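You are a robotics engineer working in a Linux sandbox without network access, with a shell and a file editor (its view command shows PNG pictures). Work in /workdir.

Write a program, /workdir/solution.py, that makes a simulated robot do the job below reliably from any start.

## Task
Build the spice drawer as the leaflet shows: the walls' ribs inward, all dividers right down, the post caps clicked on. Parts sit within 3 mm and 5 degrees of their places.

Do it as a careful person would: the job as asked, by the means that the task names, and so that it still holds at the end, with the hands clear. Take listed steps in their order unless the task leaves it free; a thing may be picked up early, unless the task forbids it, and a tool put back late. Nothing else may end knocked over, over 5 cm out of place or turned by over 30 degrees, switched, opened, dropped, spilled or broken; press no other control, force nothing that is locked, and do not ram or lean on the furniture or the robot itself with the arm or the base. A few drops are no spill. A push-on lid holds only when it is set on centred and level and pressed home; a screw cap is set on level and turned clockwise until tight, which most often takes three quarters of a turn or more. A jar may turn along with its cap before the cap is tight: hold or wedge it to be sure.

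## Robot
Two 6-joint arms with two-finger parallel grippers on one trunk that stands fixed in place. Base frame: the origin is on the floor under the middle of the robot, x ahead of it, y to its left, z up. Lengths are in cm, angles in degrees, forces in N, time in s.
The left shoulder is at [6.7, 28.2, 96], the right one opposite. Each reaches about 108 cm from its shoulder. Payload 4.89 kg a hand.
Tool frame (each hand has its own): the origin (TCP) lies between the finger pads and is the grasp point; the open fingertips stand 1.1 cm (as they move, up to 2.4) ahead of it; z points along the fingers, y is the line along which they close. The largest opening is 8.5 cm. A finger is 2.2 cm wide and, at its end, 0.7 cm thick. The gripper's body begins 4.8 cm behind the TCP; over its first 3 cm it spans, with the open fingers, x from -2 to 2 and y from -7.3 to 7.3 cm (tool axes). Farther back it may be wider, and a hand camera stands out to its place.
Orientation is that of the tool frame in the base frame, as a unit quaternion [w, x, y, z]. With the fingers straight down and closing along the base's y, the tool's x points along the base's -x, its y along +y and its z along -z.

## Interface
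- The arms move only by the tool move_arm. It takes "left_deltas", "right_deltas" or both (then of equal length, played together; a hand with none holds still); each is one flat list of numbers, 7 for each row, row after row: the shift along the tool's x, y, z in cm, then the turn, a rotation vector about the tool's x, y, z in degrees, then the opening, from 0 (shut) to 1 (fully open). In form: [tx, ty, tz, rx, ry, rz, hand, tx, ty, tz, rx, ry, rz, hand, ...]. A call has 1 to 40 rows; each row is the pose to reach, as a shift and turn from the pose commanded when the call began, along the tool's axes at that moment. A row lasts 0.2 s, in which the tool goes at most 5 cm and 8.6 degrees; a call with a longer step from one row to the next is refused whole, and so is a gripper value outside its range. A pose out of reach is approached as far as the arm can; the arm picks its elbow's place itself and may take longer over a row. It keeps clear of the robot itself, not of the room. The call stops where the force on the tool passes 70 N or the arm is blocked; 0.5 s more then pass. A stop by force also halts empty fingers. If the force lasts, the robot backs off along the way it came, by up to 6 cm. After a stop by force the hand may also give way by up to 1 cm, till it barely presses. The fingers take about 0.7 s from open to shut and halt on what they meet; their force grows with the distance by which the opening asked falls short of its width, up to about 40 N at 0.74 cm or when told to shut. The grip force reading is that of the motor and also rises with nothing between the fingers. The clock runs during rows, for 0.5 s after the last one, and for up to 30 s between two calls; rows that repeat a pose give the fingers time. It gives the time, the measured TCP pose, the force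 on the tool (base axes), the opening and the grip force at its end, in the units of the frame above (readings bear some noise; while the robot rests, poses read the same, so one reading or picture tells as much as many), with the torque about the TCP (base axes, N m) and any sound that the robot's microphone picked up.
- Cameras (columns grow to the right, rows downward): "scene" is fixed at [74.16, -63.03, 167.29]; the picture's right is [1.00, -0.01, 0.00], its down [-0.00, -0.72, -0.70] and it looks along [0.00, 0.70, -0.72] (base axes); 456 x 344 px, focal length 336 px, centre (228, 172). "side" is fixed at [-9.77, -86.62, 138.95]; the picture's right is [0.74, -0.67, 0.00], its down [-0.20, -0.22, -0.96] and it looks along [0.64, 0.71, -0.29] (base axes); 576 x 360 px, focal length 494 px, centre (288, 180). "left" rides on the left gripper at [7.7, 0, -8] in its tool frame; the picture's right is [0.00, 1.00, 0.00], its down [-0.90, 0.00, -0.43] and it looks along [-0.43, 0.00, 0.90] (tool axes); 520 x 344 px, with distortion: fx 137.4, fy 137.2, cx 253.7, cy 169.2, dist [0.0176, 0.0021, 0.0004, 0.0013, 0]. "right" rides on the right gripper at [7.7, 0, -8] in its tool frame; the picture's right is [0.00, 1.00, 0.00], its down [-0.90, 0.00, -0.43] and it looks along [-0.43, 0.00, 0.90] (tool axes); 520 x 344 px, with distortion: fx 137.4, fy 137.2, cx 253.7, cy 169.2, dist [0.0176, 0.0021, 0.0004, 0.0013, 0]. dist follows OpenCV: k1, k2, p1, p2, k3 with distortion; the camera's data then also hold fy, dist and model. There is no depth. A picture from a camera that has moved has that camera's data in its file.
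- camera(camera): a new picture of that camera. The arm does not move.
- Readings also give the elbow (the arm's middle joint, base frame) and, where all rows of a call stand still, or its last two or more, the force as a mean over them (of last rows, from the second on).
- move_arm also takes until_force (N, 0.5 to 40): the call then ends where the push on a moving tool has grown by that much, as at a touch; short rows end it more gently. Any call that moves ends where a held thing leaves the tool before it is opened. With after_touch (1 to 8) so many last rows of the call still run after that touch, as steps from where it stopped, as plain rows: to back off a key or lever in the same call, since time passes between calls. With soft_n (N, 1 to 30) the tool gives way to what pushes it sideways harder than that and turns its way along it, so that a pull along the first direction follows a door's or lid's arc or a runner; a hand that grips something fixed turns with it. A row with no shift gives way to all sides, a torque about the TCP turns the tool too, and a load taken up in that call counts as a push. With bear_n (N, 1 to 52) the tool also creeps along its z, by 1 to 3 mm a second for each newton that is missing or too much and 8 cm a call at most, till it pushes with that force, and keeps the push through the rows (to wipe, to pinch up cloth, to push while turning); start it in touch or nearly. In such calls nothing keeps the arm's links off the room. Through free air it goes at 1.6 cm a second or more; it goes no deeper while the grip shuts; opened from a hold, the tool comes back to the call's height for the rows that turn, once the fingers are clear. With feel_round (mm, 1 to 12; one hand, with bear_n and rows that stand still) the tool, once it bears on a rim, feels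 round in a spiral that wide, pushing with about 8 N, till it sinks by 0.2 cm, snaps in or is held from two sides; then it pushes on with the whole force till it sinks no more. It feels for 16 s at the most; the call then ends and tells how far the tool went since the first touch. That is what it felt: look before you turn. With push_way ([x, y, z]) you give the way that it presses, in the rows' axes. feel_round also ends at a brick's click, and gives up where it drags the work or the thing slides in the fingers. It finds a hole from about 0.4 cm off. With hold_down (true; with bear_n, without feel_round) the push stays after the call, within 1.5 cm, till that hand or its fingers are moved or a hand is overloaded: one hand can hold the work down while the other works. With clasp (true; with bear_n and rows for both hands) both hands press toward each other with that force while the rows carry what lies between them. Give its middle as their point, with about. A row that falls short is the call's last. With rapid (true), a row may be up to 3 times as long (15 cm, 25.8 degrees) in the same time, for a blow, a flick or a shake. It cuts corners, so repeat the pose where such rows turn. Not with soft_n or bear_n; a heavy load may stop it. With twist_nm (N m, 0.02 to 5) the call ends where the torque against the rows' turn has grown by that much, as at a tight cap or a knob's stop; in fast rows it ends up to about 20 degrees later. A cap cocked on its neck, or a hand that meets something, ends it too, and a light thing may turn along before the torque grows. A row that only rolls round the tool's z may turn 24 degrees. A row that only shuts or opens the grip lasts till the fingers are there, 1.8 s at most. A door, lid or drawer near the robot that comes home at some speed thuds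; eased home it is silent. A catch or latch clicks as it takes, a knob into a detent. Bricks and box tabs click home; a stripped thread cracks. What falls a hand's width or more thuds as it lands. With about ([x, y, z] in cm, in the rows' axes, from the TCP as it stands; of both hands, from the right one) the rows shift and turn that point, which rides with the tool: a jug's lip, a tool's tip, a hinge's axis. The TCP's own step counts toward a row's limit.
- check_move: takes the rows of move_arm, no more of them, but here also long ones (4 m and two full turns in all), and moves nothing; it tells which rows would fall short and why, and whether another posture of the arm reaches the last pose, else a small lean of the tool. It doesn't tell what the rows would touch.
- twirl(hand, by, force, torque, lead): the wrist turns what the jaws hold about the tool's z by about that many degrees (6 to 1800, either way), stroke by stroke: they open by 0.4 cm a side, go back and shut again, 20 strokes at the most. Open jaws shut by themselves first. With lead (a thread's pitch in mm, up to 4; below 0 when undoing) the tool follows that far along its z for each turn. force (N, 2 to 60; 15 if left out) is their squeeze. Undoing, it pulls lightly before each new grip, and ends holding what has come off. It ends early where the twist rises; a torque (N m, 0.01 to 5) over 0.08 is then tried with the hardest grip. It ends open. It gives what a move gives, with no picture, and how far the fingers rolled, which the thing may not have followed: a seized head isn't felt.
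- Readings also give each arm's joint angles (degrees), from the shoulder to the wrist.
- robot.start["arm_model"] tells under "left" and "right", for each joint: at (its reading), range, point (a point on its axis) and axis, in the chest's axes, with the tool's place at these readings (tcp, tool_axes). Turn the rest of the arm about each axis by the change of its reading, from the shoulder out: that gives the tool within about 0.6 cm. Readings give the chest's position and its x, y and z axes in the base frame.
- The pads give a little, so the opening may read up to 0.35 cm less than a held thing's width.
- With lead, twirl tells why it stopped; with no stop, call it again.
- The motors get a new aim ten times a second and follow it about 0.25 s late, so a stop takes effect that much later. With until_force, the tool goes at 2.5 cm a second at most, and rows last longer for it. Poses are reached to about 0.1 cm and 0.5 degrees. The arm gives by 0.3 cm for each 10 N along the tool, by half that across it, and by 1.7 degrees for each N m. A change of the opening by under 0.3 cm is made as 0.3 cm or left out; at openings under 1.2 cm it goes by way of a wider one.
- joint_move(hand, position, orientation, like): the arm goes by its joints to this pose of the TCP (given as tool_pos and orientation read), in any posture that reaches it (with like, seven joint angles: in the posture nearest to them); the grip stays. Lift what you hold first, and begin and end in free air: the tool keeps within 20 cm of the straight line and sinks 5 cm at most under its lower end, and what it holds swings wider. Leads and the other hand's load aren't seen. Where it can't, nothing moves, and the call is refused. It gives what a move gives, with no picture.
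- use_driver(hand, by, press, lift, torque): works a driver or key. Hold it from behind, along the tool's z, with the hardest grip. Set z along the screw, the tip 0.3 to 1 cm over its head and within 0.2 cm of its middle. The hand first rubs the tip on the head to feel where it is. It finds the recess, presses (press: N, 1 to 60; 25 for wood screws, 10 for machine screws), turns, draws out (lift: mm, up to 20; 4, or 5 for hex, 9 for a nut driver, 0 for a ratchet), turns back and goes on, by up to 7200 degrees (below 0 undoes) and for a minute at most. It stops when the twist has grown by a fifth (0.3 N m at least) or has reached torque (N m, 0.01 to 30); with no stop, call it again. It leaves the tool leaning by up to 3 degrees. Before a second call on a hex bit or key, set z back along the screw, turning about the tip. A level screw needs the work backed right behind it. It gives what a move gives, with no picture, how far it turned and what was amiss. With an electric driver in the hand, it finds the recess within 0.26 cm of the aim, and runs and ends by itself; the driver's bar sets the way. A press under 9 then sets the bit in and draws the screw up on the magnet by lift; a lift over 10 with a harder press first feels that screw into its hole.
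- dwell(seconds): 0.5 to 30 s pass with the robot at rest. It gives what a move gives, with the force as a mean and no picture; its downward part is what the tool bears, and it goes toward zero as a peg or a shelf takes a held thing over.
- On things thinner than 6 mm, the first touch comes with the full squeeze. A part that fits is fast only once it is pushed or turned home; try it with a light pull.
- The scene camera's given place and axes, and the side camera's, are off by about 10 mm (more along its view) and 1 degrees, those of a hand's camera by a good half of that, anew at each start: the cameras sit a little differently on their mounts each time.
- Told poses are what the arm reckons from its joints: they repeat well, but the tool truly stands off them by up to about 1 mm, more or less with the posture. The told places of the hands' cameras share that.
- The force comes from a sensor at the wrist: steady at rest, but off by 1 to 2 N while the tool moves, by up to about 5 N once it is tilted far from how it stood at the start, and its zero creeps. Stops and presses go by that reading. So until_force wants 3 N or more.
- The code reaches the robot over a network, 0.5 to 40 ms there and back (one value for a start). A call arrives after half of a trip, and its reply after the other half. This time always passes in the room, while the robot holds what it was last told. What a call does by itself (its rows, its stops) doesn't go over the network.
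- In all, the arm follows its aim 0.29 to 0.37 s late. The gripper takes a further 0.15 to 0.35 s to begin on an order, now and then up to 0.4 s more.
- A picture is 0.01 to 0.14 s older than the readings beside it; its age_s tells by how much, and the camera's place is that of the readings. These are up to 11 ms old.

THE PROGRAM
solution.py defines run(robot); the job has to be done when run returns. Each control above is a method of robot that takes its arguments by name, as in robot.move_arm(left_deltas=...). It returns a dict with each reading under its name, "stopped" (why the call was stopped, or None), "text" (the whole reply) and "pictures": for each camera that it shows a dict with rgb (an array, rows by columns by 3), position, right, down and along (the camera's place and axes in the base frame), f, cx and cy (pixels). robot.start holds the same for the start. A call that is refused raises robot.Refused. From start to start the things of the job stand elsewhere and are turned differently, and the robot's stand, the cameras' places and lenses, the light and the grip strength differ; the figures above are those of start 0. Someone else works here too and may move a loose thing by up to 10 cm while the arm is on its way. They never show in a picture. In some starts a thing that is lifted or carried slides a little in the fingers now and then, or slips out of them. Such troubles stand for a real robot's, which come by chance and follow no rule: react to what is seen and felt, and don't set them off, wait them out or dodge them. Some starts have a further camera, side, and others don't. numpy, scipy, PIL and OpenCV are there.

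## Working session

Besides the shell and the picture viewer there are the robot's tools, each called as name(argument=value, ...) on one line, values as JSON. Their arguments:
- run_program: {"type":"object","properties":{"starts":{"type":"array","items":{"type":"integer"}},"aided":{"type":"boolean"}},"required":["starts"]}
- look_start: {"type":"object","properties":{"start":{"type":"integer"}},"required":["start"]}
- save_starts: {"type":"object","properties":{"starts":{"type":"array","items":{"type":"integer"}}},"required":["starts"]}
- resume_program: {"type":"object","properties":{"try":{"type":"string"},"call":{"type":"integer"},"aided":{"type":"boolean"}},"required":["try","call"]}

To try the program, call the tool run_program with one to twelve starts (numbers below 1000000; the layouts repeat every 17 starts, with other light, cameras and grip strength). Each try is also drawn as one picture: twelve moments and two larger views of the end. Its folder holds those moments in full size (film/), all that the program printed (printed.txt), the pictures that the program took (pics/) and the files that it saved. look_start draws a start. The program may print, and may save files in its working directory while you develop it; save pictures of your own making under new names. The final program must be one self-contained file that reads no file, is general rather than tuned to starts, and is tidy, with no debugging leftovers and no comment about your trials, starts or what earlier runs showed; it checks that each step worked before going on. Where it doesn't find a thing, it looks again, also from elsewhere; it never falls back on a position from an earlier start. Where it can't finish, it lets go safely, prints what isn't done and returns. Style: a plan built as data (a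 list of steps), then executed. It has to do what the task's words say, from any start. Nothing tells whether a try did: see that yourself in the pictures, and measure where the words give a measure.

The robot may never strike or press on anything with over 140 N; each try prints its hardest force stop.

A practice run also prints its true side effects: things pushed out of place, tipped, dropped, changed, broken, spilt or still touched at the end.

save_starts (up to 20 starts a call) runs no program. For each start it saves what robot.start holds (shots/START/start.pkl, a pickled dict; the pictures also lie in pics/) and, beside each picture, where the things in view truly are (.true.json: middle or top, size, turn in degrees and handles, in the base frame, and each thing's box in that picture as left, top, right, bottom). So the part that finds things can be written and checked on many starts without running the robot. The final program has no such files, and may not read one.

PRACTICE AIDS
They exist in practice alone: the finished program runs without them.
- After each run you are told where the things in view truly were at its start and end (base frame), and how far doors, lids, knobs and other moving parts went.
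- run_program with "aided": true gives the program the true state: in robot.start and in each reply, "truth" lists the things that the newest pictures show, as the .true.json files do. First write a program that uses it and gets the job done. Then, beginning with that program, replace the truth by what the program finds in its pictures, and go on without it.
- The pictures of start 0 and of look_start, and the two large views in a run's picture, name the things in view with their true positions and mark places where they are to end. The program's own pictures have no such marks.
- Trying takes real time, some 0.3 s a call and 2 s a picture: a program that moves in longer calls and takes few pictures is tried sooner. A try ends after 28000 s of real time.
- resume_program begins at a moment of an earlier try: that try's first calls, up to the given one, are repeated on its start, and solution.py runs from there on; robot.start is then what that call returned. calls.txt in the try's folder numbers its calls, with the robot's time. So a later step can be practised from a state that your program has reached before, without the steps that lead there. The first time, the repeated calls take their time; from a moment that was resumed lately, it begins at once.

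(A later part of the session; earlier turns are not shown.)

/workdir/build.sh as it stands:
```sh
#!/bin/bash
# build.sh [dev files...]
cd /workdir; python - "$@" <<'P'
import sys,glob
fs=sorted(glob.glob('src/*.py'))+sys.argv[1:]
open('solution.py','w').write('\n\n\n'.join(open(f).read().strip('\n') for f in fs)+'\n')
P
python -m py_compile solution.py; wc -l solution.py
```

resume_program(try="041_start180", call=985)

```text
start 180: the program ran to its end; ended at 2520 s after 199 calls; force stops 0; side effects: none; picture: runs/043_start180/film.png
truly, at the start (base frame, cm): corner post middle [64.7, 28.2, 95.5], turned -158.0 degrees; corner post middle [60.0, -15.5, 95.5], turned -85.0 degrees; corner post middle [63.8, 39.0, 95.9], turned -90.0 degrees; corner post middle [63.8, -23.0, 95.9], turned -90.0 degrees; long wall middle [84.3, 40.6, 95.1], turned 0.0 degrees; short wall middle [84.3, -28.3, 95.1], turned 180.0 degrees; long wall middle [84.3, 44.2, 95.1], turned 0.0 degrees; short wall middle [84.3, -31.9, 95.1], turned 180.0 degrees; long divider middle [84.3, 29.5, 94.1], turned 0.0 degrees; long divider middle [84.3, 33.1, 94.1], turned 0.0 degrees; long divider middle [84.3, 36.7, 94.1], turned 0.0 degrees; cross divider middle [84.3, -13.5, 94.1], turned 0.0 degrees; cross divider middle [84.3, -17.1, 94.1], turned 0.0 degrees; cross divider middle [84.3, -20.7, 94.1], turned 0.0 degrees; cross divider middle [84.3, -24.3, 94.1], turned 0.0 degrees; post cap middle [70.9, 50.6, 91.6], turned 40.0 degrees
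truly, at the end (base frame, cm): corner post middle [65.0, -7.2, 95.9], turned 178.0 degrees; corner post middle [65.1, 22.8, 95.9], turned -90.0 degrees; corner post middle [89.1, 22.7, 95.9], turned -90.0 degrees; corner post middle [89.0, -7.3, 95.9], turned -90.0 degrees; long wall middle [88.7, 7.7, 96.1], turned 90.0 degrees; short wall middle [77.2, 22.4, 96.1], turned 180.0 degrees; long wall middle [65.5, 7.8, 96.1], turned -90.0 degrees; short wall middle [77.1, -6.9, 96.1], turned 0.0 degrees; long divider middle [77.1, 7.8, 95.1], turned 90.0 degrees; long divider middle [71.3, 7.8, 95.1], turned 90.0 degrees; long divider middle [82.9, 7.7, 95.1], turned 90.0 degrees; cross divider middle [77.2, 10.7, 95.1], turned 0.0 degrees; cross divider middle [77.2, -0.9, 95.1], turned 0.0 degrees; cross divider middle [77.2, 4.8, 95.1], turned 0.0 degrees; cross divider middle [77.2, 16.5, 95.1], turned 0.0 degrees; post cap middle [65.1, 22.8, 100.3], turned 39.0 degrees
c199 END real 2948
```

```bash
cd /workdir; grep -v " built " runs/043_start180/log.txt | cut -c1-220 | head -70; tail -12 runs/043_start180/log.txt | cut -c1-200
```

```text
[   0.0 c2] install cross divider [0,1,2,3]
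[   0.0 c2]  scheme cross divider@[76.   -8.43 95.76] [0.   8.76 0.  ]
[   0.0 c2]   -> no grasp
[   0.0 c2]  inspect right cross divider@[76.   -8.43 95.76]
[2112.5 c6]   locate [-0.    0.05 -0.16 -0.   -0.   -0.  ] q 0.55 [35.71 58.  ]
[2112.5 c6]   inspected [ -1.4 -16.4   3.3 162.4  -2.5  -0.7] up [-0.    0.3  -0.95]
[2112.5 c6]  scheme cross divider@[75.96 -8.47 95.91] [0.   8.76 0.  ]
[2112.5 c6]   -> no grasp
[2112.5 c6]  drag cross divider@[75.96 -8.47 95.91]
[2117.6 c7]   gap 0.0 34.7 F [0.1, -0.8, 1.1]
[2122.8 c9]   feel 4 left 0.78 F [-0.6, 0.0, 1.9] T [-0.01, -0.05, -0.01] miss [-0.02  0.01  0.78]
[2125.5 c10]   wipe right [-0.05 -1.51  0.  ] went [-0.09 -1.49  0.12] tilt 0 F [-2.5, 0.4, 11.5]
[2131.7 c11]   wipe right [-8.  0.  0.] went [-7.72 -0.01 -0.03] tilt 1 F [5.2, 0.5, 11.6]
[2134.2 c12]   feel 25 left 0.63 F [-0.3, 0.1, -0.1] T [-0.05, -0.02, -0.01] miss [-0.24 -0.03 -0.58]
[2142.8 c18]  scheme cross divider@[67.91 -9.9  96.02] [0.   8.76 0.  ]
[2142.8 c18]   -> right set 2 x-10.5 z1.2 t180 rest None
[2142.8 c18]  inspect right cross divider@[67.91 -9.9  96.02]
[2149.3 c22]   locate [ 0.04  0.04 -0.01  0.87 -0.19  0.01] q 0.58 [30.38 51.  ]
[2149.3 c22]   inspected [  -9.4  -17.9    3.4 -179.1    1.7    0.2] up [-0.   -0.02 -1.  ]
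[2149.3 c22]  scheme cross divider@[67.95 -9.94 96.03] [0.   8.76 0.  ]
[2149.3 c22]   -> right set 2 x-10.5 z1.2 t180 rest None
[2149.3 c22]  take right cross divider@[67.95 -9.94 96.03] G 182 [v,v]
[2157.1 c25]   locate [-0.    0.    0.01 -0.2   0.06  0.09] q 0.58 [20.42 40.  ]
[2162.8 c28]   gap 0.59 45.6 F [-0.1, 0.4, 1.9]
[2164.7 c29]  hand_over right [0.   8.76 0.  ]
[2164.7 c29]   meeting right [0.   8.76 0.  ]
[2164.7 c29]    meet at [ 56.36   5.93 119.63] [ 0.65  0.76 -0.01] tool [ 2.24 -0.    4.45] [ 0.28 -0.   -0.96]
[2172.9 c30]   inspect left cross divider@[ 63.13   1.64 112.69] 3 A
[2185.2 c36]    locate [ 0. -0.  0.  0.  0.  0.] q 0.70 [30.48 41.  ]
[2185.2 c36]    inspected [-14.2  -6.2  20.1 -68.4  59.4   0.4] up [-0.66 -0.75 -0.01]
[2192.6 c39]   locate [-0.   -0.01  0.   -0.05 -0.01 -0.03] q 0.69 [40.14 60.  ]
[2199.0 c42]   gap 0.59 45.8 F [-3.7, 0.7, -1.0]
[2199.0 c42]   let_go right 11
[2210.2 c45]  insert left [0.   8.76 0.  ]
[2210.2 c45]   hover left [0.   8.76 0.  ]
[2236.2 c52]    measure 3 part [ 0.12  0.01 -0.05  0.6   0.36  0.21] base [0.01 0.05 0.01] q 0.70 0.49 rel [0.12 8.75 7.91]
[2249.5 c58]   lower 7.5 pitch [ 0.17  0.17  0.17  0.06 -0.17] -> None
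[2252.3 c60]  press 8 sank 0.00
[2252.3 c60]  let_go left
[2269.7 c67]  measure 3 part [ 0.03 -0.02  0.09  0.71  0.05 -0.29] base [-0.01 -0.06 -0.  ] q 0.75 0.48 rel [0.04 8.8  0.1 ]
[2269.7 c67]  astray [0.11 0.11]
[2269.7 c67]  scheme cross divider@[ 84.37 -20.72  91.59] [ 0.   -2.92  0.  ]
[2269.7 c67]   -> right set 0 x-2.9 z2.1 t-0 rest None
[2269.7 c67]  inspect right cross divider@[ 84.37 -20.72  91.59]
[2278.3 c71]   locate [-0.07  0.33  0.03  4.09  0.06  0.26] q 0.58 [43.16 57.  ]
[2278.3 c71]   inspected [  6.9 -28.3  -1.    4.5   0.1   0.1] up [-0.    0.08  1.  ]
[2278.3 c71]  scheme cross divider@[ 84.3  -20.39  91.61] [ 0.   -2.92  0.  ]
[2278.3 c71]   -> right set 0 x-2.9 z2.1 t-0 rest None
[2278.3 c71]  take right cross divider@[ 84.3  -20.39  91.61] G 28 [v,v]
[2284.4 c74]   locate [ 0.01  0.27  0.01  2.99 -0.04 -0.07] q 0.63 [21.79 33.  ]
[2290.1 c77]   gap 0.59 45.8 F [-1.6, -8.6, 1.2]
[2292.2 c78]  insert right [ 0.   -2.92  0.  ]
[2292.2 c78]   hover right [ 0.   -2.92  0.  ]
[2303.5 c84]    measure 3 part [ 0.11  0.    0.03 -0.05 -0.3  -0.06] base [0.01 0.04 0.03] q 0.63 0.54 rel [ 0.14 -2.94  8.  ]
[2316.4 c90]   feel 8 left 0.37 F [0.4, 0.5, 1.6] T [-0.08, 0.13, -0.02] miss [-0.04 -0.    0.37]
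[2316.4 c90]   lower 7.5 pitch [ 0.08  0.08 -0.26 -0.15 -0.15] -> None
[2319.0 c92]  press 8 sank 0.00
[2319.0 c92]  let_go right
[2333.4 c99]  measure 3 part [ 0.05 -0.06  0.1  -0.2  -0.05  0.  ] base [ 0.02  0.   -0.03] q 0.73 0.53 rel [ 0.03 -2.98  0.08]
[2333.4 c99]  astray [0.08 0.09]
[2333.4 c99]  scheme cross divider@[ 84.39 -13.44  91.63] [0.   2.92 0.  ]
[2333.4 c99]   -> right set 0 x-2.9 z2.1 t-8 rest None
[2333.4 c99]  inspect right cross divider@[ 84.39 -13.44  91.63]
[2341.8 c103]   locate [-0.06 -0.01 -0.    0.67 -0.01  0.06] q 0.63 [35.17 52.  ]
[2341.8 c103]   inspected [  7.  -21.4  -1.    7.    0.1   0. ] up [-0.    0.12  0.99]
[2341.8 c103]  scheme cross divider@[ 84.33 -13.45  91.62] [0.   2.92 0.  ]
[2341.8 c103]   -> right set 0 x-2.9 z2.1 t-8 rest None
[2341.8 c103]  take right cross divider@[ 84.33 -13.45  91.62] G 27 [v,v]
[2353.3 c107]   locate [ 0.    0.01 -0.    0.05  0.02 -0.01] q 0.67 [29. 38.]
[2359.1 c110]   gap 0.59 45.2 F [0.5, 2.4, 0.6]
[2485.4 c184] take_stock <20>
[2485.4 c184]  stock [] []
[2485.4 c184] slide 0
[2508.7 c190]  gap 0.79 46.8 F [1.1, -1.6, 0.1]
[2508.7 c190]  shove left [77.39  7.94 92.61]
[2511.6 c192]   shoved 0.23 [-0.13  0.03 -0.16  0.01 -0.06 -0.26] F [-5.1, -1.4, 0.2] T [0.07, 0.72, -0.27]
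[2511.6 c192]  shove left [77.39  7.94 92.61]
[2513.1 c194]   shoved 0.21 [-0.13 -0.   -0.16  0.03 -0.05 -0.26] F [-7.6, -0.8, 1.5] T [0.34, 0.78, -0.17]
[2513.1 c194]  shove left [77.39  7.94 92.61]
[2514.6 c196]   shoved 0.08 [ 0.01  0.01 -0.16  0.04 -0.05 -0.17] F [-8.7, 0.0, 1.4] T [0.28, 0.79, -0.27]
[2514.6 c196]  let_go left
[2520.0 c199] END real 2948
```

View /workdir/runs/043_start180/film.png

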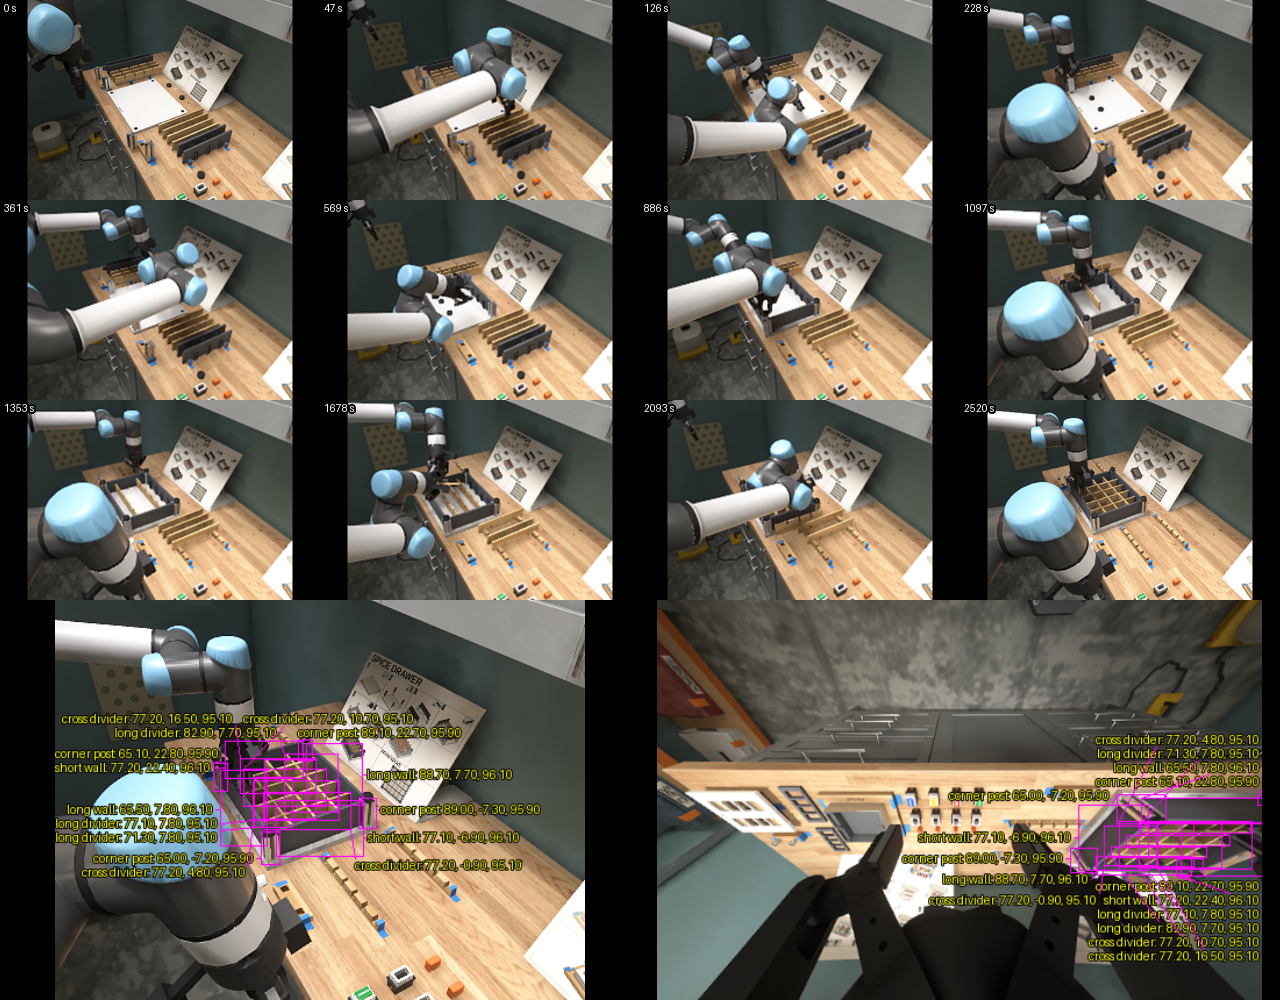

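```bash
cd /workdir && ./build.sh && cp -r src v/src_033 && cp solution.py v/final_033.py; grep -n -E "!!|STOP|SOUND|stock \[" runs/041_start181/log.txt | cut -c1-260 | head -50; cat runs/041_start181/printed.txt | tail -5
```

```text
2078 solution.py
3:[  64.0 c46]   stock [] [('post', [-9.7, -29.7, -0.5, 0.2, 0.0, 54.3]), ('post', [-16.3, -21.0, -0.5, -0.2, 0.0, 50.4]), ('post', [-13.5, 31.0, -0.1, 0.1, -0.1, -0.3]), ('post', [-16.9, 19.9, -0.5, -0.5, 0.1, 0.9]), ('cap', [-9.7, -40.7, -1.6, -0.0, 0.0, 0.0
237:[ 839.8 c409]  SOUND ['heard: snap']
255:[ 886.0 c432]  SOUND ['heard: snap']
292:[1031.9 c504]    !! Trouble a cap does not hold still in the fingers
298:[1039.8 c506]      !! Trouble the grip on a cap does not suit its place
301:[1039.8 c506]      !! Trouble the grip on a cap does not suit its place
304:[1045.2 c508]     SOUND ['heard: thud, thud']
317:[1121.4 c555]   stock ['cap'] [('cap', [-9.7, -40.7, -1.6, -0.0, 0.0, 0.0]), ('cross divider', [7.0, -32.3, -1.0, -0.4, 0.0, -0.1]), ('cross divider', [7.0, -28.6, -1.0, 0.4, -0.0, -0.0]), ('cross divider', [7.0, -25.1, -1.0, 0.1, 0.1, 0.0]), ('cross divid
334:[1190.2 c575]  SOUND ['heard: snap']
337:[1196.2 c578]  !! Lost a cap is missing
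353:[1271.0 c624]   stock ['cap'] [('cross divider', [7.0, -32.3, -1.0, -0.3, -0.0, -0.1]), ('cross divider', [7.0, -28.7, -1.0, 0.4, 0.1, -0.0]), ('cross divider', [7.0, -25.1, -1.0, 0.2, 0.1, 0.0]), ('cross divider', [7.0, -21.4, -1.0, 0.3, 0.1, 0.0]), ('lon
355:[1271.0 c624]  !! Lost a cap is missing
371:[1358.8 c664]   stock ['cap'] [('cross divider', [7.0, -32.3, -1.0, -0.7, -0.1, -0.1]), ('cross divider', [7.0, -28.7, -1.0, -0.0, 0.0, -0.1]), ('cross divider', [7.0, -25.1, -1.0, -0.4, 0.2, -0.0]), ('cross divider', [7.0, -21.4, -1.0, 0.4, 0.2, -0.1]), (
373:[1358.8 c664]  !! Lost a cap is missing
389:[1449.0 c706]   stock ['cap'] [('cross divider', [7.0, -32.3, -1.0, -0.6, 0.0, -0.1]), ('cross divider', [7.0, -28.7, -1.0, 0.4, 0.2, -0.1]), ('cross divider', [7.0, -25.0, -1.0, 0.6, 0.2, -0.0]), ('cross divider', [7.0, -21.4, -1.0, 1.5, 0.1, -0.1]), ('lo
391:[1449.0 c706]  !! Lost a cap is missing
Stopped, as a cap is missing. Not done: click on the four caps; slide in the long dividers; slide in the cross dividers; look the drawer over; push the drawer back to where the base lay
c706 END real 2114 pics 239
```

```bash
cd /workdir && sed -n 256,306p runs/041_start181/log.txt | cut -c1-240; ls runs/041_start181/pics | sed -n 1,400p | awk -F_ '$1>=470 && $1<=512' | grep png | tr '\n' ' '
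```

```text
[ 887.6 c433]  press 35 sank 0.45
[ 887.6 c433]  let_go left
[ 892.2 c435]  scheme cap@[66.11 36.88 91.  ] [-12.  15.   7.]
[ 892.2 c435]   -> left set 0 x0.0 z0.3 t-0 rest None
[ 892.2 c435]  inspect left cap@[66.11 36.88 91.  ]
[ 902.6 c439]   locate [ 0.01  0.07 -0.   -0.   -0.    0.  ] q 0.56 [25.9 38. ]
[ 902.6 c439]   inspected [-16.2  38.9  -1.6   0.    0.    0. ] up [-0.  0.  1.]
[ 902.6 c439]  scheme cap@[66.12 36.94 91.  ] [-12.  15.   7.]
[ 902.6 c439]   -> left set 0 x0.0 z0.3 t-0 rest None
[ 902.6 c439]  take left cap@[66.12 36.94 91.  ] G 8 [v,v]
[ 909.2 c442]   locate [-0.   -0.03 -0.   -0.   -0.    0.  ] q 0.57 [23.93 38.  ]
[ 914.8 c445]   gap 2.76 36.4 F [0.3, -0.6, 1.4]
[ 916.6 c446]  insert left [-12.  15.   7.]
[ 916.6 c446]   hover left [-12.  15.   7.]
[ 940.3 c454]    measure 3 part [ 0.06 -0.12  0.04 -0.83 -5.34 -0.01] base [ 0.03  0.02 -0.04] q 0.40 0.50 rel [-11.96  15.02   9.63]
[ 950.3 c460]    measure 3 part [ 0.03  0.1   0.03 -1.32  2.03  0.06] base [-0.01 -0.01 -0.08] q 0.43 0.47 rel [-12.13  15.09   9.58]
[ 955.2 c462]   feel 8 left 1.12 F [0.0, 0.1, 1.2] T [0.01, 0.02, 0.0] miss [-0.02 -0.01  1.12]
[ 955.2 c462]   lower 2.0 pitch [0.16] -> [0.82 0.  ]
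[ 959.6 c465]   feel 8 left 1.12 F [0.3, 0.4, 2.1] T [0.0, 0.08, -0.01] miss [-0.   -0.02  1.12]
[ 959.6 c465]   lower 1.3 pitch [0.08] -> [0.82 0.  ]
[ 964.0 c468]   feel 8 left 1.15 F [0.0, 0.7, 1.9] T [-0.06, 0.05, 0.0] miss [-0.04 -0.03  1.15]
[ 964.0 c468]   lower 1.3 pitch [-0.02] -> [0.85 0.  ]
[ 968.5 c471]   feel 8 left 1.13 F [0.0, 0.3, 0.2] T [-0.01, 0.01, -0.03] miss [ 0.   -0.09  1.12]
[ 968.5 c471]   lower 1.4 pitch [-0.39] -> [0.83 0.  ]
[ 973.2 c474]   feel 8 left 0.70 F [0.1, 0.5, 3.6] T [0.04, -0.01, -0.01] miss [-0.02  0.08  0.69]
[ 973.2 c474]   lower 1.3 pitch [0.17] -> [0.4 0. ]
[ 977.7 c477]   feel 8 left 0.69 F [-0.6, -0.1, 2.7] T [0.04, 0.0, 0.0] miss [ 0.   -0.04  0.69]
[ 977.7 c477]   lower 0.9 pitch [0.02] -> [0.39 0.  ]
[ 982.3 c480]   feel 8 left 0.67 F [0.1, 0.5, 2.9] T [-0.05, 0.0, 0.02] miss [ 0.1  -0.02  0.66]
[ 982.3 c480]   lower 0.9 pitch [-0.18] -> [0.37 0.  ]
[ 986.9 c483]   feel 8 left 1.05 F [0.9, 0.5, 0.8] T [-0.06, 0.13, -0.03] miss [ 0.05 -0.    1.05]
[ 986.9 c483]   lower 0.9 pitch [0.13] -> [0.75 0.  ]
[ 990.0 c485]   hover left [-12.  15.   7.]
[ 997.2 c491]    measure 3 part [-0.11 -0.07  0.04  1.43  6.52  0.28] base [-0.03  0.02  0.08] q 0.41 0.49 rel [-11.87  14.84   9.55]
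[1012.7 c497]    measure 3 part [-0.09  0.05 -0.07  1.25  6.45  0.28] base [-0.    0.04 -0.02] q 0.45 0.49 rel [-11.92  15.     9.41]
[1031.9 c504]    measure 3 part [ 0.06  0.11  0.08  7.3  -2.13  0.76] base [-0.   -0.02  0.01] q 0.52 0.51 rel [-11.86  15.1    9.58]
[1031.9 c504]    !! Trouble a cap does not hold still in the fingers
[1031.9 c504] recover
[1031.9 c504]  free_hands
[1039.8 c506]   put_aside left
[1039.8 c506]    leave left [0. 0. 0.]
[1039.8 c506]     hover left [0. 0. 0.]
[1039.8 c506]      !! Trouble the grip on a cap does not suit its place
[1039.8 c506]    leave left [-3.  0.  0.]
[1039.8 c506]     hover left [-3.  0.  0.]
[1039.8 c506]      !! Trouble the grip on a cap does not suit its place
[1043.6 c507]    feel 4 left 9.39 F [-0.4, -0.6, 2.1] T [0.13, 0.02, 0.0] miss [-0.03  0.02  9.39]
[1043.6 c507]    let_go left
[1045.2 c508]     SOUND ['heard: thud, thud']
[1121.4 c555]  review <20>
[1121.4 c555]   built post 3 [0.64 0.08 0.01]
473_left.png 475_right.png 477_right.png 485_left.png 487_left.png 490_left.png 499_left.png 501_right.png 503_right.png 505_left.png 507_right.png 509_right.png 
```

```bash
cd /workdir && export OMP_NUM_THREADS=1 OPENBLAS_NUM_THREADS=1 && cat src/40_vision.py | sed -n 1,260p; cat dev/t_pic.py | head -40; ls runs/041_start181/m0*.pkl | tail -8
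```

```text
# ------------------------------------------------------------------------------------ vision

def squares(v):
    """The six distinct products of a vector's components."""
    return v[..., [0, 1, 2, 0, 0, 1]] * v[..., [0, 1, 2, 1, 2, 2]]


class View:
    """An undistorted picture of a hand camera, with the arms that stood in it."""

    def __init__(self, picture, arm, arms):
        u, _, v = np.linalg.svd(np.array([picture[k] for k in ("right", "down", "along")]))
        self.told = arm.bias @ frame(*(u @ v), np.array(picture["position"], float))
        self.mount, self.gains, self.arms = arm.mount, arm.gains, arms
        self.lens = np.array([[picture["f"], 0, picture["cx"]],
                              [0, picture["fy"], picture["cy"]], [0, 0, 1]])
        rgb = np.asarray(picture["rgb"], np.float32)
        maps = cv2.initUndistortRectifyMap(self.lens, np.array(picture["dist"], float), None,
                                           self.lens, rgb.shape[1::-1], cv2.CV_32FC1)
        self.image = cv2.remap(rgb, *maps, cv2.INTER_CUBIC, borderMode=cv2.BORDER_REPLICATE)
        covered = cv2.remap(np.ones(rgb.shape[:2], np.uint8), *maps, cv2.INTER_NEAREST)
        self.filled = cv2.erode(covered, np.ones((7, 7)), borderValue=0)
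        steps = length(self.image[2:] - self.image[:-2]) / 2
        self.faint = 1.5 + 1.5 * np.percentile(steps, 30)

    @property
    def pose(self):
        return self.told @ self.mount.pose

    def project(self, points):
        scaled = carry(np.linalg.inv(self.pose), points) @ self.lens.T
        return np.where(scaled[..., 2:] > 1, scaled[..., :2] / np.maximum(scaled[..., 2:], 1), -9)

    def rays(self, pixels):
        to_room = self.pose[:3, :3] @ np.linalg.inv(self.lens)
        return unit(vector(pixels[..., 0], pixels[..., 1], 1) @ to_room.T)

    def segments(self):
        """The long straight edges in the picture, each as the rays to its two ends."""
        grey = np.sqrt(255 * self.image.clip(0, 255).mean(-1)).astype(np.uint8)
        ends = cv2.createLineSegmentDetector().detect(grey)[0]
        ends = np.reshape([] if ends is None else ends, (-1, 2, 2))
        return self.rays(ends[length(ends[:, 0] - ends[:, 1]) > 20])

    @staticmethod
    def sample(image, pixels, how=cv2.INTER_LINEAR):
        return cv2.remap(image, pixels.astype(np.float32), None, how)

    def colours(self, points):
        """The colours seen at rows of points, less the camera's cast."""
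        return self.sample(self.image, self.project(points)) * self.gains

    def shows(self, points, directions, solids):
        """Which of these edge points are in sight."""
        if not len(points):
            return np.zeros(0, bool)
        eye = spot(self.pose)
        seen = ((self.sample(self.filled, self.project(points)[None])[0] > 0.5)
                & (abs(dot(unit(points - eye), directions)) < 0.96))
        seen[seen] = ~screened(eye, points[seen], np.concatenate([self.arms, solids]))
        return seen

    def slant(self, points, directions):
        """Where edge points lie in the picture, which way the edge and its normal run there,
        and by how many pixels the edge moves for each cm."""
        pixels = self.project(points)
        rates = (self.project(points[:, None] + 0.01 * np.eye(3)) - pixels[:, None]) / 0.01
        along = unit((directions[:, :, None] * rates).sum(1))
        across = along[:, ::-1] * (-1, 1)
        return pixels, along, across, dot(rates, across[:, None])

    def match(self, points, directions, reach):
        """Seeks the picture's edge beside each edge point. Gives the offset in pixels, how sure
        the match is, and the rates of slant."""
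        pixels, along, across, rates = self.slant(points, directions)
        steps = np.arange(-reach - 1, reach + 1.1, 0.5)
        line = pixels[:, None] + steps[:, None] * across[:, None]
        strips = [self.sample(self.image, line + k * along[:, None], cv2.INTER_CUBIC)
                  for k in (-1, 0, 1)]
        profile = sum(strips) / 3
        slope = length(profile[:, 2:] - profile[:, :-2])
        skew = length(strips[2] - strips[0])[:, 2:-2] / 2
        left, middle, right = slope[:, :-2], slope[:, 1:-1], slope[:, 2:]
        sure = np.maximum(middle - 2 * skew - self.faint / 2, 0)
        sure = sure / (sure + self.faint * reach ** 2 / 2.25) * (middle >= left) * (middle > right)
        best = np.arange(len(points)), (sure * np.exp(-(steps[2:-2] / reach) ** 2)).argmax(1)
        bulge = np.minimum(left - 2 * middle + right, -1e-6)[best]
        offset = steps[2:-2][best[1]] + np.clip((left - right)[best] / bulge, -1, 1) / 4
        return offset, sure[best], rates

    def edge_tensors(self, blur, known):
        """For each pixel, a quadratic form that tells how well a direction in space runs along
        the picture's edge there, in small whole numbers. The edges of the arms and of known
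        solids are left out."""
        smooth = cv2.GaussianBlur(self.image, (0, 0), 0.7)
        dy, dx = np.gradient(smooth, axis=(0, 1))
        slope = np.sqrt(dot(dx, dx) + dot(dy, dy))
        angle = np.arctan2(2 * dot(dx, dy), dot(dx, dx) - dot(dy, dy)) / 2
        pixels = np.dstack(np.indices(slope.shape)[::-1])
        across = np.dstack([np.cos(angle), np.sin(angle)])
        crest = ((slope >= self.sample(slope, pixels + across))
                 & (slope >= self.sample(slope, pixels - across))
                 & (slope > self.faint) & (self.filled > 0))
        rays = self.rays(pixels[crest])
        normals = unit(np.cross(rays, self.rays(pixels[crest] + across[crest, ::-1] * (-1, 1))))
        eye = spot(self.pose)
        hits = eye + 99 * rays * first_hits(eye, eye + 99 * rays, swollen(known, 0.15))[:, None]
        weight = ((1 - self.faint / slope[crest]) * ~near_edges(hits, known, 0.2)
                  * ~screened(eye, eye + 22 * rays, swollen(self.arms, 0.3)))
        tensors = np.zeros((*slope.shape, 6), np.float32)
        tensors[crest] = weight[:, None] * (squares(np.cross(normals, rays)) - squares(normals))
        return (cv2.GaussianBlur(tensors, (0, 0), blur) * 1500 * blur).round().astype(np.int16)


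def leverage(pose, points, rates):
    """The pixels by which edges move for each cm and degree of a twist of the pose."""
    rates = rates @ pose[:3, :3]
    return np.hstack([rates, np.radians(np.cross(carry(np.linalg.inv(pose), points), rates))])


def sightings(pose, edges, view, solids, reach):
    points, directions = placed(edges, pose)
    seen = view.shows(points, directions, solids)
    if not seen.any():
        return points[seen], np.zeros(0), np.zeros(0), points[seen]
    return points[seen], *view.match(points[seen], directions[seen], reach)


def refine(doubts, views, others, reaches=(3, 2, 1.5)):
    """Fits the poses of parts and camera mounts to the pictures' edges. Doubts gives, for each
    of them, how far it may be off along and about its own axes. Others may hide them."""
    things = list(doubts)
    parts = [thing for thing in things if thing.kind]
    first = np.array([thing.pose for thing in things])
    stiffness = np.concatenate([doubts[thing] for thing in things]) ** -2.0
    for reach in reaches:
        solids = np.concatenate([others, *(part.boxes for part in parts)])
        found = []
        for view in views:
            for part in parts:
                points, offset, sure, rates = sightings(part.pose, part.kind.edges, view,
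                                                        solids, reach)
                levers = np.zeros((len(points), len(things), 6))
                levers[:, things.index(part)] = leverage(part.pose, points, rates)
                if view.mount in doubts:
                    levers[:, things.index(view.mount)] = -leverage(view.pose, points, rates)
                found.append((levers.reshape(-1, 6 * len(things)), offset, sure))
        levers, offset, sure = (np.concatenate(column) for column in zip(*found))
        moved = to_twist(between(first, np.array([thing.pose for thing in things]))).ravel()
        step = np.zeros(len(moved))
        for softness in (0.6, 0.4, 0.3, 0.25, 0.2):
            weight = 2 * sure / (1 + ((offset - levers @ step) / (softness * reach)) ** 2)
            step = np.linalg.solve(levers.T * weight @ levers + np.diag(stiffness),
                                   levers.T * weight @ offset - stiffness * moved)
        for thing, twist in zip(things, step.reshape(-1, 6)):
            thing.pose = thing.pose @ from_twist(twist)


def evidence(part, edges, views, others):
    """How many of the part's edge points the pictures confirm, and how many they show."""
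    solids = np.concatenate([others, part.boxes])
    found = [sightings(part.pose, edges, view, solids, 1.5) for view in views]
    return (sum(sure @ np.exp(-(offset / 0.9) ** 2) for _, offset, sure, _ in found),
            sum(len(points) for points, *_ in found))


def agreement(part, edges, views, others):
    confirmed, shown = evidence(part, edges, views, others)
    return confirmed / (shown + 10) / part.kind.contrast


def quality(part, views, others):
    """The confirmed share of a part's edges, or of a plate's outline where that is clearer."""
    return max(agreement(part, edges, views, others)
               for edges in (part.kind.edges, part.kind.outline)[:1 + part.kind.plate])


def novelty(part, views, others):
    """The share of a part's outline that the pictures confirm and no other solid explains. It
    takes edges that face two ways, as any long line would confirm one of them."""
    solids, sums = np.concatenate([others, part.boxes]), np.zeros((2, 2))
    for view in views:
        points, offset, sure, rates = sightings(part.pose, part.kind.outline, view, solids, 1.5)
        own = ~near_edges(points, others, 0.7)
        new, counted = own * sure * np.exp(-(offset / 0.9) ** 2), own | (not part.kind.plate)
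        for row, weights in zip(sums, (new, counted)):
            row += weights.sum(), 2 * np.linalg.eigvalsh(unit(rates).T * weights @ unit(rates))[1]
    share, crosswise = sums[0] / (sums[1] + 25)
    return np.cbrt(share ** 2 * crosswise) / part.kind.contrast


def settle(part, doubt, views, others, tries, moves=np.eye(4)):
    """Fits a part from first guesses around each of the moves and keeps the best fit. Returns
    its quality."""
    scatter = np.random.default_rng(0).uniform(-1, 1, (tries, 6)) * doubt
    scatter *= np.linspace(0, 1.5, tries)[:, None] ** 0.5
    fits = [Thing(part.kind, pose) for pose in chain(part.pose, moves, from_twist(scatter))]
    for fit in fits:
        refine({fit: doubt}, views, others, (5, 3, 2, 1.5))
    counts = np.array([evidence(fit, part.kind.edges, views, others) for fit in fits])
    part.pose = fits[np.argmax(counts @ (1, -0.25))].pose
    refine({part: doubt}, views, others, (1.5, 1.5))
    return quality(part, views, others)


def reconsider(part, doubt, views, others, tries, moves):
    """Fits a part where it is thought to be, unless it fits clearly better after one of the
    moves. Returns the quality of the fit."""
    rival = Thing(part.kind, part.pose)
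    mark = settle(part, doubt, views, others, tries)
    better = settle(rival, doubt, views, others, 1, moves)
    if better > 1.15 * mark:
        part.pose, mark = rival.pose, better
    return mark


def white(base, views):
    """The colour in which the views show the white base."""
    points = carry(base.pose, vector(*grid(range(-9, 10, 3), range(-12, 13, 3)), 0))
    found = [view.colours(points[None])[0, view.shows(points, 0 * UP, NOTHING)] for view in views]
    return np.median(np.concatenate(found), 0)


def right_colour(kind, poses, views, others=NOTHING):
    """For each pose, whether the colour seen there suits the kind: wood, or else grey, which is
    dark but for the posts."""
    crown = shift(x=np.linspace(-0.3, 0.3, 5) * kind.length, z=kind.height - 0.2)
    points = spot(poses[:, None] @ (shift(z=np.arange(2, 7)) if kind is POST else crown))
    shown, suited = 0, 0
    for view in views if len(poses) else ():
        red, _, blue = np.moveaxis(view.colours(points), -1, 0)
        seen = view.shows(points.reshape(-1, 3), 0 * UP, others).reshape(red.shape)
        wood = red - blue > 0.12 * (red + blue + 20)
        suits = wood if kind.wooden else ~wood & ((red + blue < 300) | (kind is POST))
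        shown, suited = shown + seen.sum(1), suited + (seen & suits).sum(1)
    return np.broadcast_to(suited > (0.15 if kind is POST else 0.4) * shown, len(poses))


def upturned(cap, views, others):
    """Whether the dark hole shows on the face of a cap that is taken for its top."""
    vote = 0
    for view in views:
        facing = unit(spot(view.pose) - cap.middle) @ cap.pose[:3, 2]
        hole, ring = (carry(cap.pose, rim(radius, 1.22 * (facing > 0), 12)[:, :3])
                      for radius in (0.15, 0.85))
        if abs(facing) > 0.45 and view.shows(hole, 0 * UP, others).all():
            inner, outer = view.colours(np.array([hole, ring])).mean(-1)
            vote += facing * (0.72 - inner.mean() / max(np.median(outer), 1))
    return vote > 0


def piercings(eyes, rays, origins, normals):
    """Where each pair of rays from its eye meets each of the planes; NaN if not well ahead."""
    depth = dot(normals, origins - eyes[:, None])[..., None] / (
        np.einsum("jk,iek->ije", normals, rays) + 1e-9)
    return eyes[:, None, None] + np.where(depth > 5, depth, np.nan)[..., None] * rays[:, None]


def backing(view, segments, stretches):
    """For each stretch in space, which of a view's segments lie on it."""
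# crop the 3 nearest survey views round a point: t_pic.py dump x y z ...
exec(open('/workdir/dev/mock.py').read())
ims=[]
A=sys.argv[1:]
for k in range(0,len(A),4):
    d=pickle.load(open(f'/workdir/runs/{A[k]}.pkl','rb')); V=sviews(d); c=np.array(A[k+1:k+4],float); B=restore(Builder(Mock(0)),d)
    t=Thing(CAP,shift(*c)); ps=[p for p in B.parts if length(p.middle-c)<3]
    for p in ps: print(A[k],p.kind.name,p.middle,'up',p.pose[2,:3],'low',lowest(p.boxes).round(2))
    for v in nearest(V,t,4): ims.append(overlay(v,ps if len(ims)%2 else [],B.solids(ps),2,c,75))
sheet(ims,4)
runs/041_start181/m0406.pkl
runs/041_start181/m0429.pkl
runs/041_start181/m0454.pkl
runs/041_start181/m0460.pkl
runs/041_start181/m0491.pkl
runs/041_start181/m0497.pkl
runs/041_start181/m0504.pkl
runs/041_start181/m0572.pkl
```

```bash
cd /workdir && cat src/60_looking.py; cat src/00_head.py
```

```text
# ----------------------------------------------------------------------------------- looking
# How far a pose may be off, along and about the thing's own axes.

FLAT_DOUBT = (0.4, 0.4, 0.02, 0.02, 0.02, 1)
HELD_DOUBT = (0.4, 0.1, 0.4, 0.7, 3, 0.7)
HOME_DOUBT = (0.2, 0.1, 0.4, 1, 1.5, 1)
MOUNT_DOUBT = (0.7,) * 6
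SWAY_DOUBT = (0.08, 0.08, 0.05, 0.08, 0.08, 0.08)
SEEN = 0.3
BARS = (0.46, 0.44, 0.44, 0.4, 0.36, 0.33, SEEN)
BASE_ATTITUDES = shift(z=WORKTOP + 1.6) @ turn(z=np.arange(-30, 31, 5))

# Tool places of the survey on either side of the base: x, y, turn and forward tilt.
STATIONS = [(-8, 10, 0, 0), (-8, 26, 0, 0), (-8, 42, 0, 0), (2, 41, 0, 5), (2, 27, 0, 5),
            (8, 32, 0, 25), (4, 7, 0, 25), (-7, 7, 70, 0), (-7, 18, 150, 0), (-9, 35, 150, 0)]


def stands(part):
    """Whether a part stands straight on the worktop, on the base or in a rack."""
    return abs(part.pose[2, 2]) > 0.98 and lowest(part.boxes) < WORKTOP + 1.9


def loose_doubt(part):
    if part.kind is POST:
        return 0.5, 0.5, 0.5, 6, 6, 10
    if part.kind is CAP:
        return (0.5, 0.5, 0.002, 0.01, 0.01, 0.01) if stands(part) else (0.5, 0.5, 0.5, 8, 8, 0.01)
    return (0.8, 0.4, 0.15, 4, 0.5, 1) if stands(part) else (0.8, 0.5, 0.5, 5, 2, 2)


def flips(part):
    """The ways round that a part may be; one that stands is not upside down."""
    return part.kind.flips[::1 + stands(part)]


def slides(kind):
    """Shifts of a part along itself, at which many of its edges would still fit."""
    return shift(x=1.46 * np.r_[-4:0, 1:5] if kind.plate else [-0.6, 0.6])


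def attitudes(kind, fallen):
    """The ways a part may stand or lie, in families that are sought one by one."""
    def resting(levels, yaws, tips):
        poses = chain(turn(z=yaws), tips, shift(z=-kind.height / 2))
        poses = shift(z=WORKTOP - lowest(poses[:, None] @ kind.solids)) @ poses
        return chain(shift(z=levels), poses)

    if kind is CAP and not fallen:
        return [resting([0, 1.6], 0, np.eye(4))]
    if kind is CAP:
        return [resting([2.5, 8.9], 0, np.eye(4)),
                resting([0, 1.6], np.arange(0, 180, 15), turn(y=90)),
                resting([0, 1.6], np.arange(0, 360, 20), turn(y=[35, 60]))]
    if kind is POST and fallen:
        return [resting([2.5, 5.6, 7.6], np.arange(0, 180, 9), turn(y=90)),
                resting([0, 1.6, 4.5], np.arange(0, 360, 12), turn(y=[45, 60, 75]))]
    if kind is POST:
        rolls = turn(z=[0, 22, 45, 67])
        return [resting([0, 0.4, 1.6], np.arange(0, 90, 15), np.eye(4)),
                resting([0], np.arange(0, 360, 12), chain(turn(y=28), rolls)),
                resting([0, 0.7], np.arange(0, 360, 10), turn(y=[70, 80])),
                resting([0, 0.8, 1.6], np.arange(0, 180, 9), turn(y=90))]
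    if not fallen:
        return [resting([0.6], np.arange(-2.1, 2.2, 0.7), np.eye(4))]
    return [resting([0, 1.6], np.arange(0, 180, 2), np.eye(4)),
            resting([0, 1.6], np.arange(0, 180, 2), turn(x=90)),
            resting([5.6, 6.6, 7.6, 8.6], np.arange(0, 180, 2), turn(x=90)),
            resting([0.3], np.arange(0, 360, 3), turn(x=[20, 38, 55, 72]))]


def nearest(views, part, count=8):
    """The views that see the part's middle from closest by."""
    views = [view for view in views if view.shows(part.middle[None], 0 * UP, NOTHING)[0]] or views
    return sorted(views, key=lambda view: length(spot(view.pose) - part.middle))[:count]


class Scene(Cell):
    """Finds the parts and keeps track of them."""

    def __init__(self, robot):
        super().__init__(robot)
        self.built, self.doubted, self.sought = [], [], None

    def shoot(self, arm):
        picture = self.robot.camera(camera=arm.name)["pictures"][arm.name]
        arm.view = View(picture, arm, np.concatenate([one.boxes() for one in self.arms]))
        return arm.view

    def tour(self, arm, poses):
        """Takes a picture from each of the tool poses that the arm can get to."""
        views = []
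        for pose in poses:
            if self.room(arm, pose[None], alone=True)[0] > 1:
                self.travel(arm, pose)
                views.append(self.shoot(arm))
        return views

    def survey(self, stray=0):
        views = []
        for arm in self.arms:
            x, y, yaw, tilt = (STATIONS + stray * self.random.uniform(
                (-4, -4, -25, 0), (2, 4, 25, 15), (len(STATIONS), 4))).T
            stations = shift(x, y * arm.side, 15) @ turn(z=-yaw * arm.side) @ turn(y=-tilt) @ DOWN
            arm.grip(WIDEST)
            views += self.tour(arm, self.layout @ stations)
            self.park(arm)
        return views

    def find_base(self):
        for y in (36, 22):
            views = [view for arm in self.arms for view in
                     self.tour(arm, [shift(54, y * arm.side, WORKTOP + 26) @ turn(y=-25) @ DOWN])]
            field = EdgeField(views, (40, -60), (120, 60), pitch=0.5, blur=2.5)
            poses = field.candidates(BASE, BASE_ATTITUDES, count=5, spacing=3)
            marks = []
            for pose in poses:
                base = Thing(BASE, pose)
                for view in views:
                    view.mount = Thing(None, np.eye(4))
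                refine({base: (2, 2, 0.01, 0.01, 0.01, 3), **{v.mount: MOUNT_DOUBT for v in views}},
                       views, NOTHING, (6, 4, 3, 2, 1.5))
                marks.append((quality(base, views, NOTHING), base))
            mark, base = max(marks, key=lambda pair: pair[0])
            if mark > 0.42:
                return base
        raise Trouble("the base is not to be seen")

    def calibrate(self, views):
        """Finds how each camera sits on its hand and how it tints its pictures, and brings both
        arms' readings to agree."""
        seen = []
        for arm in self.arms:
            own = [view for view in views if view.mount is arm.mount]
            fits = []
            for reaches in ((16, 12, 10, 8, 6, 4), (10, 8, 6, 6, 4, 4), (6, 5, 4)):
                base, arm.mount.pose = Thing(BASE, self.base.pose), np.eye(4)
                refine({base: (2, 2, 0.04, 0.01, 0.01, 3), arm.mount: MOUNT_DOUBT}, own, NOTHING,
                       (*reaches, 3, 2, 1.5, 1.5))
                fits.append((quality(base, own, NOTHING), base.pose, arm.mount.pose))
            mark, pose, arm.mount.pose = max(fits, key=lambda fit: fit[0])
            if mark < 0.45:
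                raise Trouble(f"the {arm.name} camera does not show the base well")
            arm.gains *= 220 / white(Thing(BASE, pose), own)
            seen.append(pose)
        self.base.pose = seen[0] @ from_twist(to_twist(between(*seen)) / 2)
        for arm, pose in zip(self.arms, seen):
            change = self.base.pose @ np.linalg.inv(pose)
            arm.bias, arm.aim = change @ arm.bias, change @ arm.aim
            for view in views:
                if view.mount is arm.mount:
                    view.told = change @ view.told

    def get_bearings(self):
        """Finds the base, calibrates the cameras on it and finds all the parts."""
        base = self.find_base()
        self.base, self.layout = base, base.pose
        self.fixed = self.layout @ np.array([box((-22, 25), 200, (-2, 8.5)), *FURNITURE])
        views = self.survey()
        self.calibrate(views)
        self.layout = base.pose
        self.fixed = self.layout @ np.concatenate([FURNITURE, STANDS])
        self.parts = []
        self.take_stock(views)
        if self.missing():
            del views
            self.take_stock(self.survey(stray=1))

    def shape(self, without=None):
        """The base with what is built on it."""
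        shape = BASE
        for kind, number in self.built:
            if (kind, number) != without:
                shape = shape.joined(kind, HOMES[kind][number])
        return shape

    def find_frame(self, views):
        """Fits the base to new views, and seeks it farther off if it has been moved."""
        others, middle = self.solids([self.base]), spot(self.base.pose)[:2]
        fits = [Thing(self.base.kind, self.base.pose)]
        marks = [settle(fits[0], FLAT_DOUBT, views, others, 3)]
        if marks[0] < SEEN:
            field = EdgeField(views, middle - 14, middle + 14, pitch=0.5, blur=2.5)
            for pose in field.candidates(self.base.kind, BASE_ATTITUDES, count=4, spacing=2):
                fits.append(Thing(self.base.kind, pose))
                marks.append(settle(fits[-1], np.multiply(FLAT_DOUBT, 2), views, self.fixed, 3))
        if max(marks) < 0.8 * SEEN:
            raise Lost("the base is not to be seen")
        self.base.pose = fits[np.argmax(marks)].pose

    def missing(self):
        kinds = [kind for kind, homes in HOMES.items() for _ in homes]
        for kind in [part.kind for part in self.parts] + [kind for kind, _ in self.built]:
            kinds.remove(kind)
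        return kinds

    def take_stock(self, views):
        """Checks the known parts in the views of a survey and seeks the missing ones."""
        self.doubted = []
        for part in list(self.parts):
            near, others, former = nearest(views, part), self.solids([part]), copy.copy(part)
            if reconsider(part, loose_doubt(part), near, others, 2, slides(part.kind)) < SEEN:
                self.parts.remove(part)
                self.doubted.append(former)
        middle = spot(self.layout)[:2]
        for kinds in (WALLS + DIVIDERS, [CAP], [POST]):
            if set(kinds) & set(self.missing()):
                known = self.solids()[len(self.fixed):]
                self.detect(EdgeField(views, middle - (26, 58), middle + (24, 52), known=known),
                            kinds)

    def reinstate(self, views):
        """Takes back the doubted parts that turn out to have been merely covered."""
        for part in map(copy.copy, self.doubted):
            near, others = nearest(views, part), self.solids()
            settle(part, loose_doubt(part), near, others, 2)
            confirmed, shown = evidence(part, part.kind.edges, near, others)
            if confirmed >= SEEN * shown and self.possible(part.kind, part.pose[None])[0]:
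                self.parts.append(part)

    def guesses(self, field, kinds, fallen):
        """Families of likely poses for the missing ones of these kinds, each best first."""
        kinds = [kind for kind in kinds if kind in self.missing()]
        families = [(kind, field.candidates(kind, poses, 400))
                    for kind in kinds for poses in attitudes(kind, fallen)]
        if fallen and kinds and kinds[0].plate:
            lines = field.lines(120)
            points = spot(chain(lines, shift(x=np.linspace(-4, 4, 5))))
            new = lines[inside(points, swollen(self.solids(), 0.3)).reshape(-1, 5).sum(1) < 3]
            families += [(kind, field.plates(kind, new[k:32:2])) for kind in kinds for k in (0, 1)]
        return [(kind, poses[right_colour(kind, poses, field.views)]) for kind, poses in families]

    def possible(self, kind, poses):
        """At which of the poses a missing part of this kind has room, and something to rest on."""
        things = self.solids()[len(self.fixed):]
        known = np.concatenate([self.layout @ FURNITURE, things])
        supports = np.concatenate([self.layout @ FURNITURE[:1], self.layout @ STANDS, things,
                                   *(part.boxes for part in self.doubted)])
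        boxes = poses[:, None] @ kind.solids
        cores = boxes[:, :1] @ box(0.85 if kind.plate else 1, 1, 1)
        depth = spot(between(self.layout, cores))[:, 0, 0]
        return ((clearance(cores, known) > min(-0.5, -0.35 * kind.width))
                & (clearance(shift(z=-1) @ boxes, supports, 0.1) < 0)
                & (lowest(cores) > WORKTOP - 0.5) & (depth > -20) & (depth < 22.3)
                & (kind in self.missing()))

    def rank(self, part, views, bar):
        """How much speaks for a guess; nothing if too few of its edges are confirmed and new."""
        others = self.solids()
        mark = novelty(part, views, others)
        if mark < bar or not right_colour(part.kind, part.pose[None], views, others)[0]:
            return 0
        return (mark + agreement(part, part.kind.edges, views, others)) * part.kind.length ** 0.5

    def detect(self, field, kinds):
        """Takes on the best fitting guesses for missing parts, one by one. While none fits well
        enough, the search grows wider and the bar lower."""
        families, pool, misses = self.guesses(field, kinds, False), [], 0
        while misses < len(BARS) and any(kind in self.missing() for kind in kinds):
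            for k, (kind, poses) in enumerate(families):
                poses = poses[self.possible(kind, poses)]
                families[k] = kind, poses[4:]
                for pose in poses[:4]:
                    part = Thing(kind, pose)
                    settle(part, loose_doubt(part), nearest(field.views, part, 6), self.solids(),
                           1, flips(part))
                    pool.append(part)
            pool = [part for part in pool if self.possible(part.kind, part.pose[None])[0]]
            ranks = [self.rank(part, nearest(field.views, part), BARS[misses]) for part in pool]
            if any(ranks):
                part = pool.pop(np.argmax(ranks))
                near, others = nearest(field.views, part), self.solids()
                if misses > 1:
                    reconsider(part, loose_doubt(part), near, others, 1, slides(part.kind))
                settle(part, loose_doubt(part), near, others, 6, flips(part))
                self.parts.append(part)
                self.reinstate(field.views)
            else:
                misses += 1
                if misses == 2:
                    families += self.guesses(field, kinds, True)

    def insight(self, view, thing, solids):
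        """What a view would tell about a thing's pose, as an information matrix."""
        edges = thing.kind.edges[::len(thing.kind.edges) // 120 + 1]
        points, directions = placed(edges, thing.pose)
        seen = view.shows(points, directions, solids)
        rates = view.slant(points[seen], directions[seen])[3]
        levers = leverage(thing.pose, points[seen],
                          rates * np.minimum(1, 10 / (length(rates)[:, None] + 1e-9)))
        return levers.T @ levers

    def look(self, arm, things, count, views=(), avoid=()):
        """Takes pictures of the things from places that tell most about the first of them."""
        views, solids = list(views), self.solids()
        known = [sum((self.insight(view, thing, solids) for view in views),
                     np.diag([4.0, 4, 4, 0.1, 0.1, 0.1])) for thing in things]
        poses = self.vantages(arm, things[0], avoid)
        gains = []
        for pose, boxes in zip(poses, arm.sweep(poses, arm.opening)):
            view = copy.copy(arm.view)
            view.told, view.arms = pose @ CAMERA, np.concatenate([boxes, self.other(arm).boxes()])
            gains.append([self.insight(view, thing, solids) for thing in things])
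        count += len(views)
        for _ in range(min(count + 2, len(poses))):
            if len(views) == count:
                break
            worth = np.linalg.slogdet(np.array(known) + gains)[1] @ (1, 0.3)[:len(things)]
            angles = arm.posture(poses)[0] - arm.posture(arm.aim)[0]
            best = np.argmax(worth - 0.8 * length(angles))
            try:
                self.travel(arm, poses[best], counts=(0, 30))
                views.append(self.shoot(arm))
                known = np.array(known) + gains[best]
            except NoWay:
                pass
            poses, gains = np.delete(poses, best, 0), np.delete(gains, best, 0)
        if not views:
            raise NoWay(f"the {arm.name} camera cannot get a view of a {things[0].kind.name}")
        return views

    def vantages(self, arm, thing, avoid):
        """Free tool poses from which the hand's camera has the thing before it."""
        heading, tilt, yaw, across, above, distance = self.random.uniform(
            (-130, 0, -160, -0.7, -0.6, 0), (130, 60, 160, 0.7, 0.05, 1), (1500, 6)).T
        distance = 12 + 0.15 * thing.kind.length + 25 * distance ** 2
        poses = turn(z=heading) @ turn(y=-tilt) @ turn(z=yaw - heading) @ DOWN
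        sight = shift(*(unit(vector(across, above, 1)) * distance[:, None]).T)
        poses = shift(*(thing.middle - spot(poses @ CAMERA @ sight)).T) @ poses
        poses = poses[arm.posture(poses)[1]]
        poses = poses[self.room(arm, poses, alone=True) > 2]
        if len(avoid):
            poses = poses[clearance(arm.sweep(poses, arm.opening), avoid, 5) > 4.5]
        return poses[:90]
"""Builds the spice drawer with two arms and their hand cameras.

Every solid is a set of boxes; the same boxes serve to keep clear of things, to tell what
hides what, and to give the edges that are fitted to the pictures. Lengths are in cm, angles
in degrees, forces in N. The plan is a list of steps at the end of the file.
"""
import copy
import re

import cv2
import numpy as np
from scipy import sparse
from scipy.optimize import linear_sum_assignment
from scipy.sparse.csgraph import shortest_path
from scipy.spatial.transform import Rotation
from scipy.special import expit


class Trouble(Exception):
    """A step did not work out."""


class Lost(Trouble):
    """A part is not where it was thought to be."""


class NoWay(Trouble):
    """An arm cannot get to a pose."""


# A search or a fit that is left with nothing to work on counts as trouble, too.
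SETBACKS = (Trouble, ValueError, IndexError, cv2.error)
```

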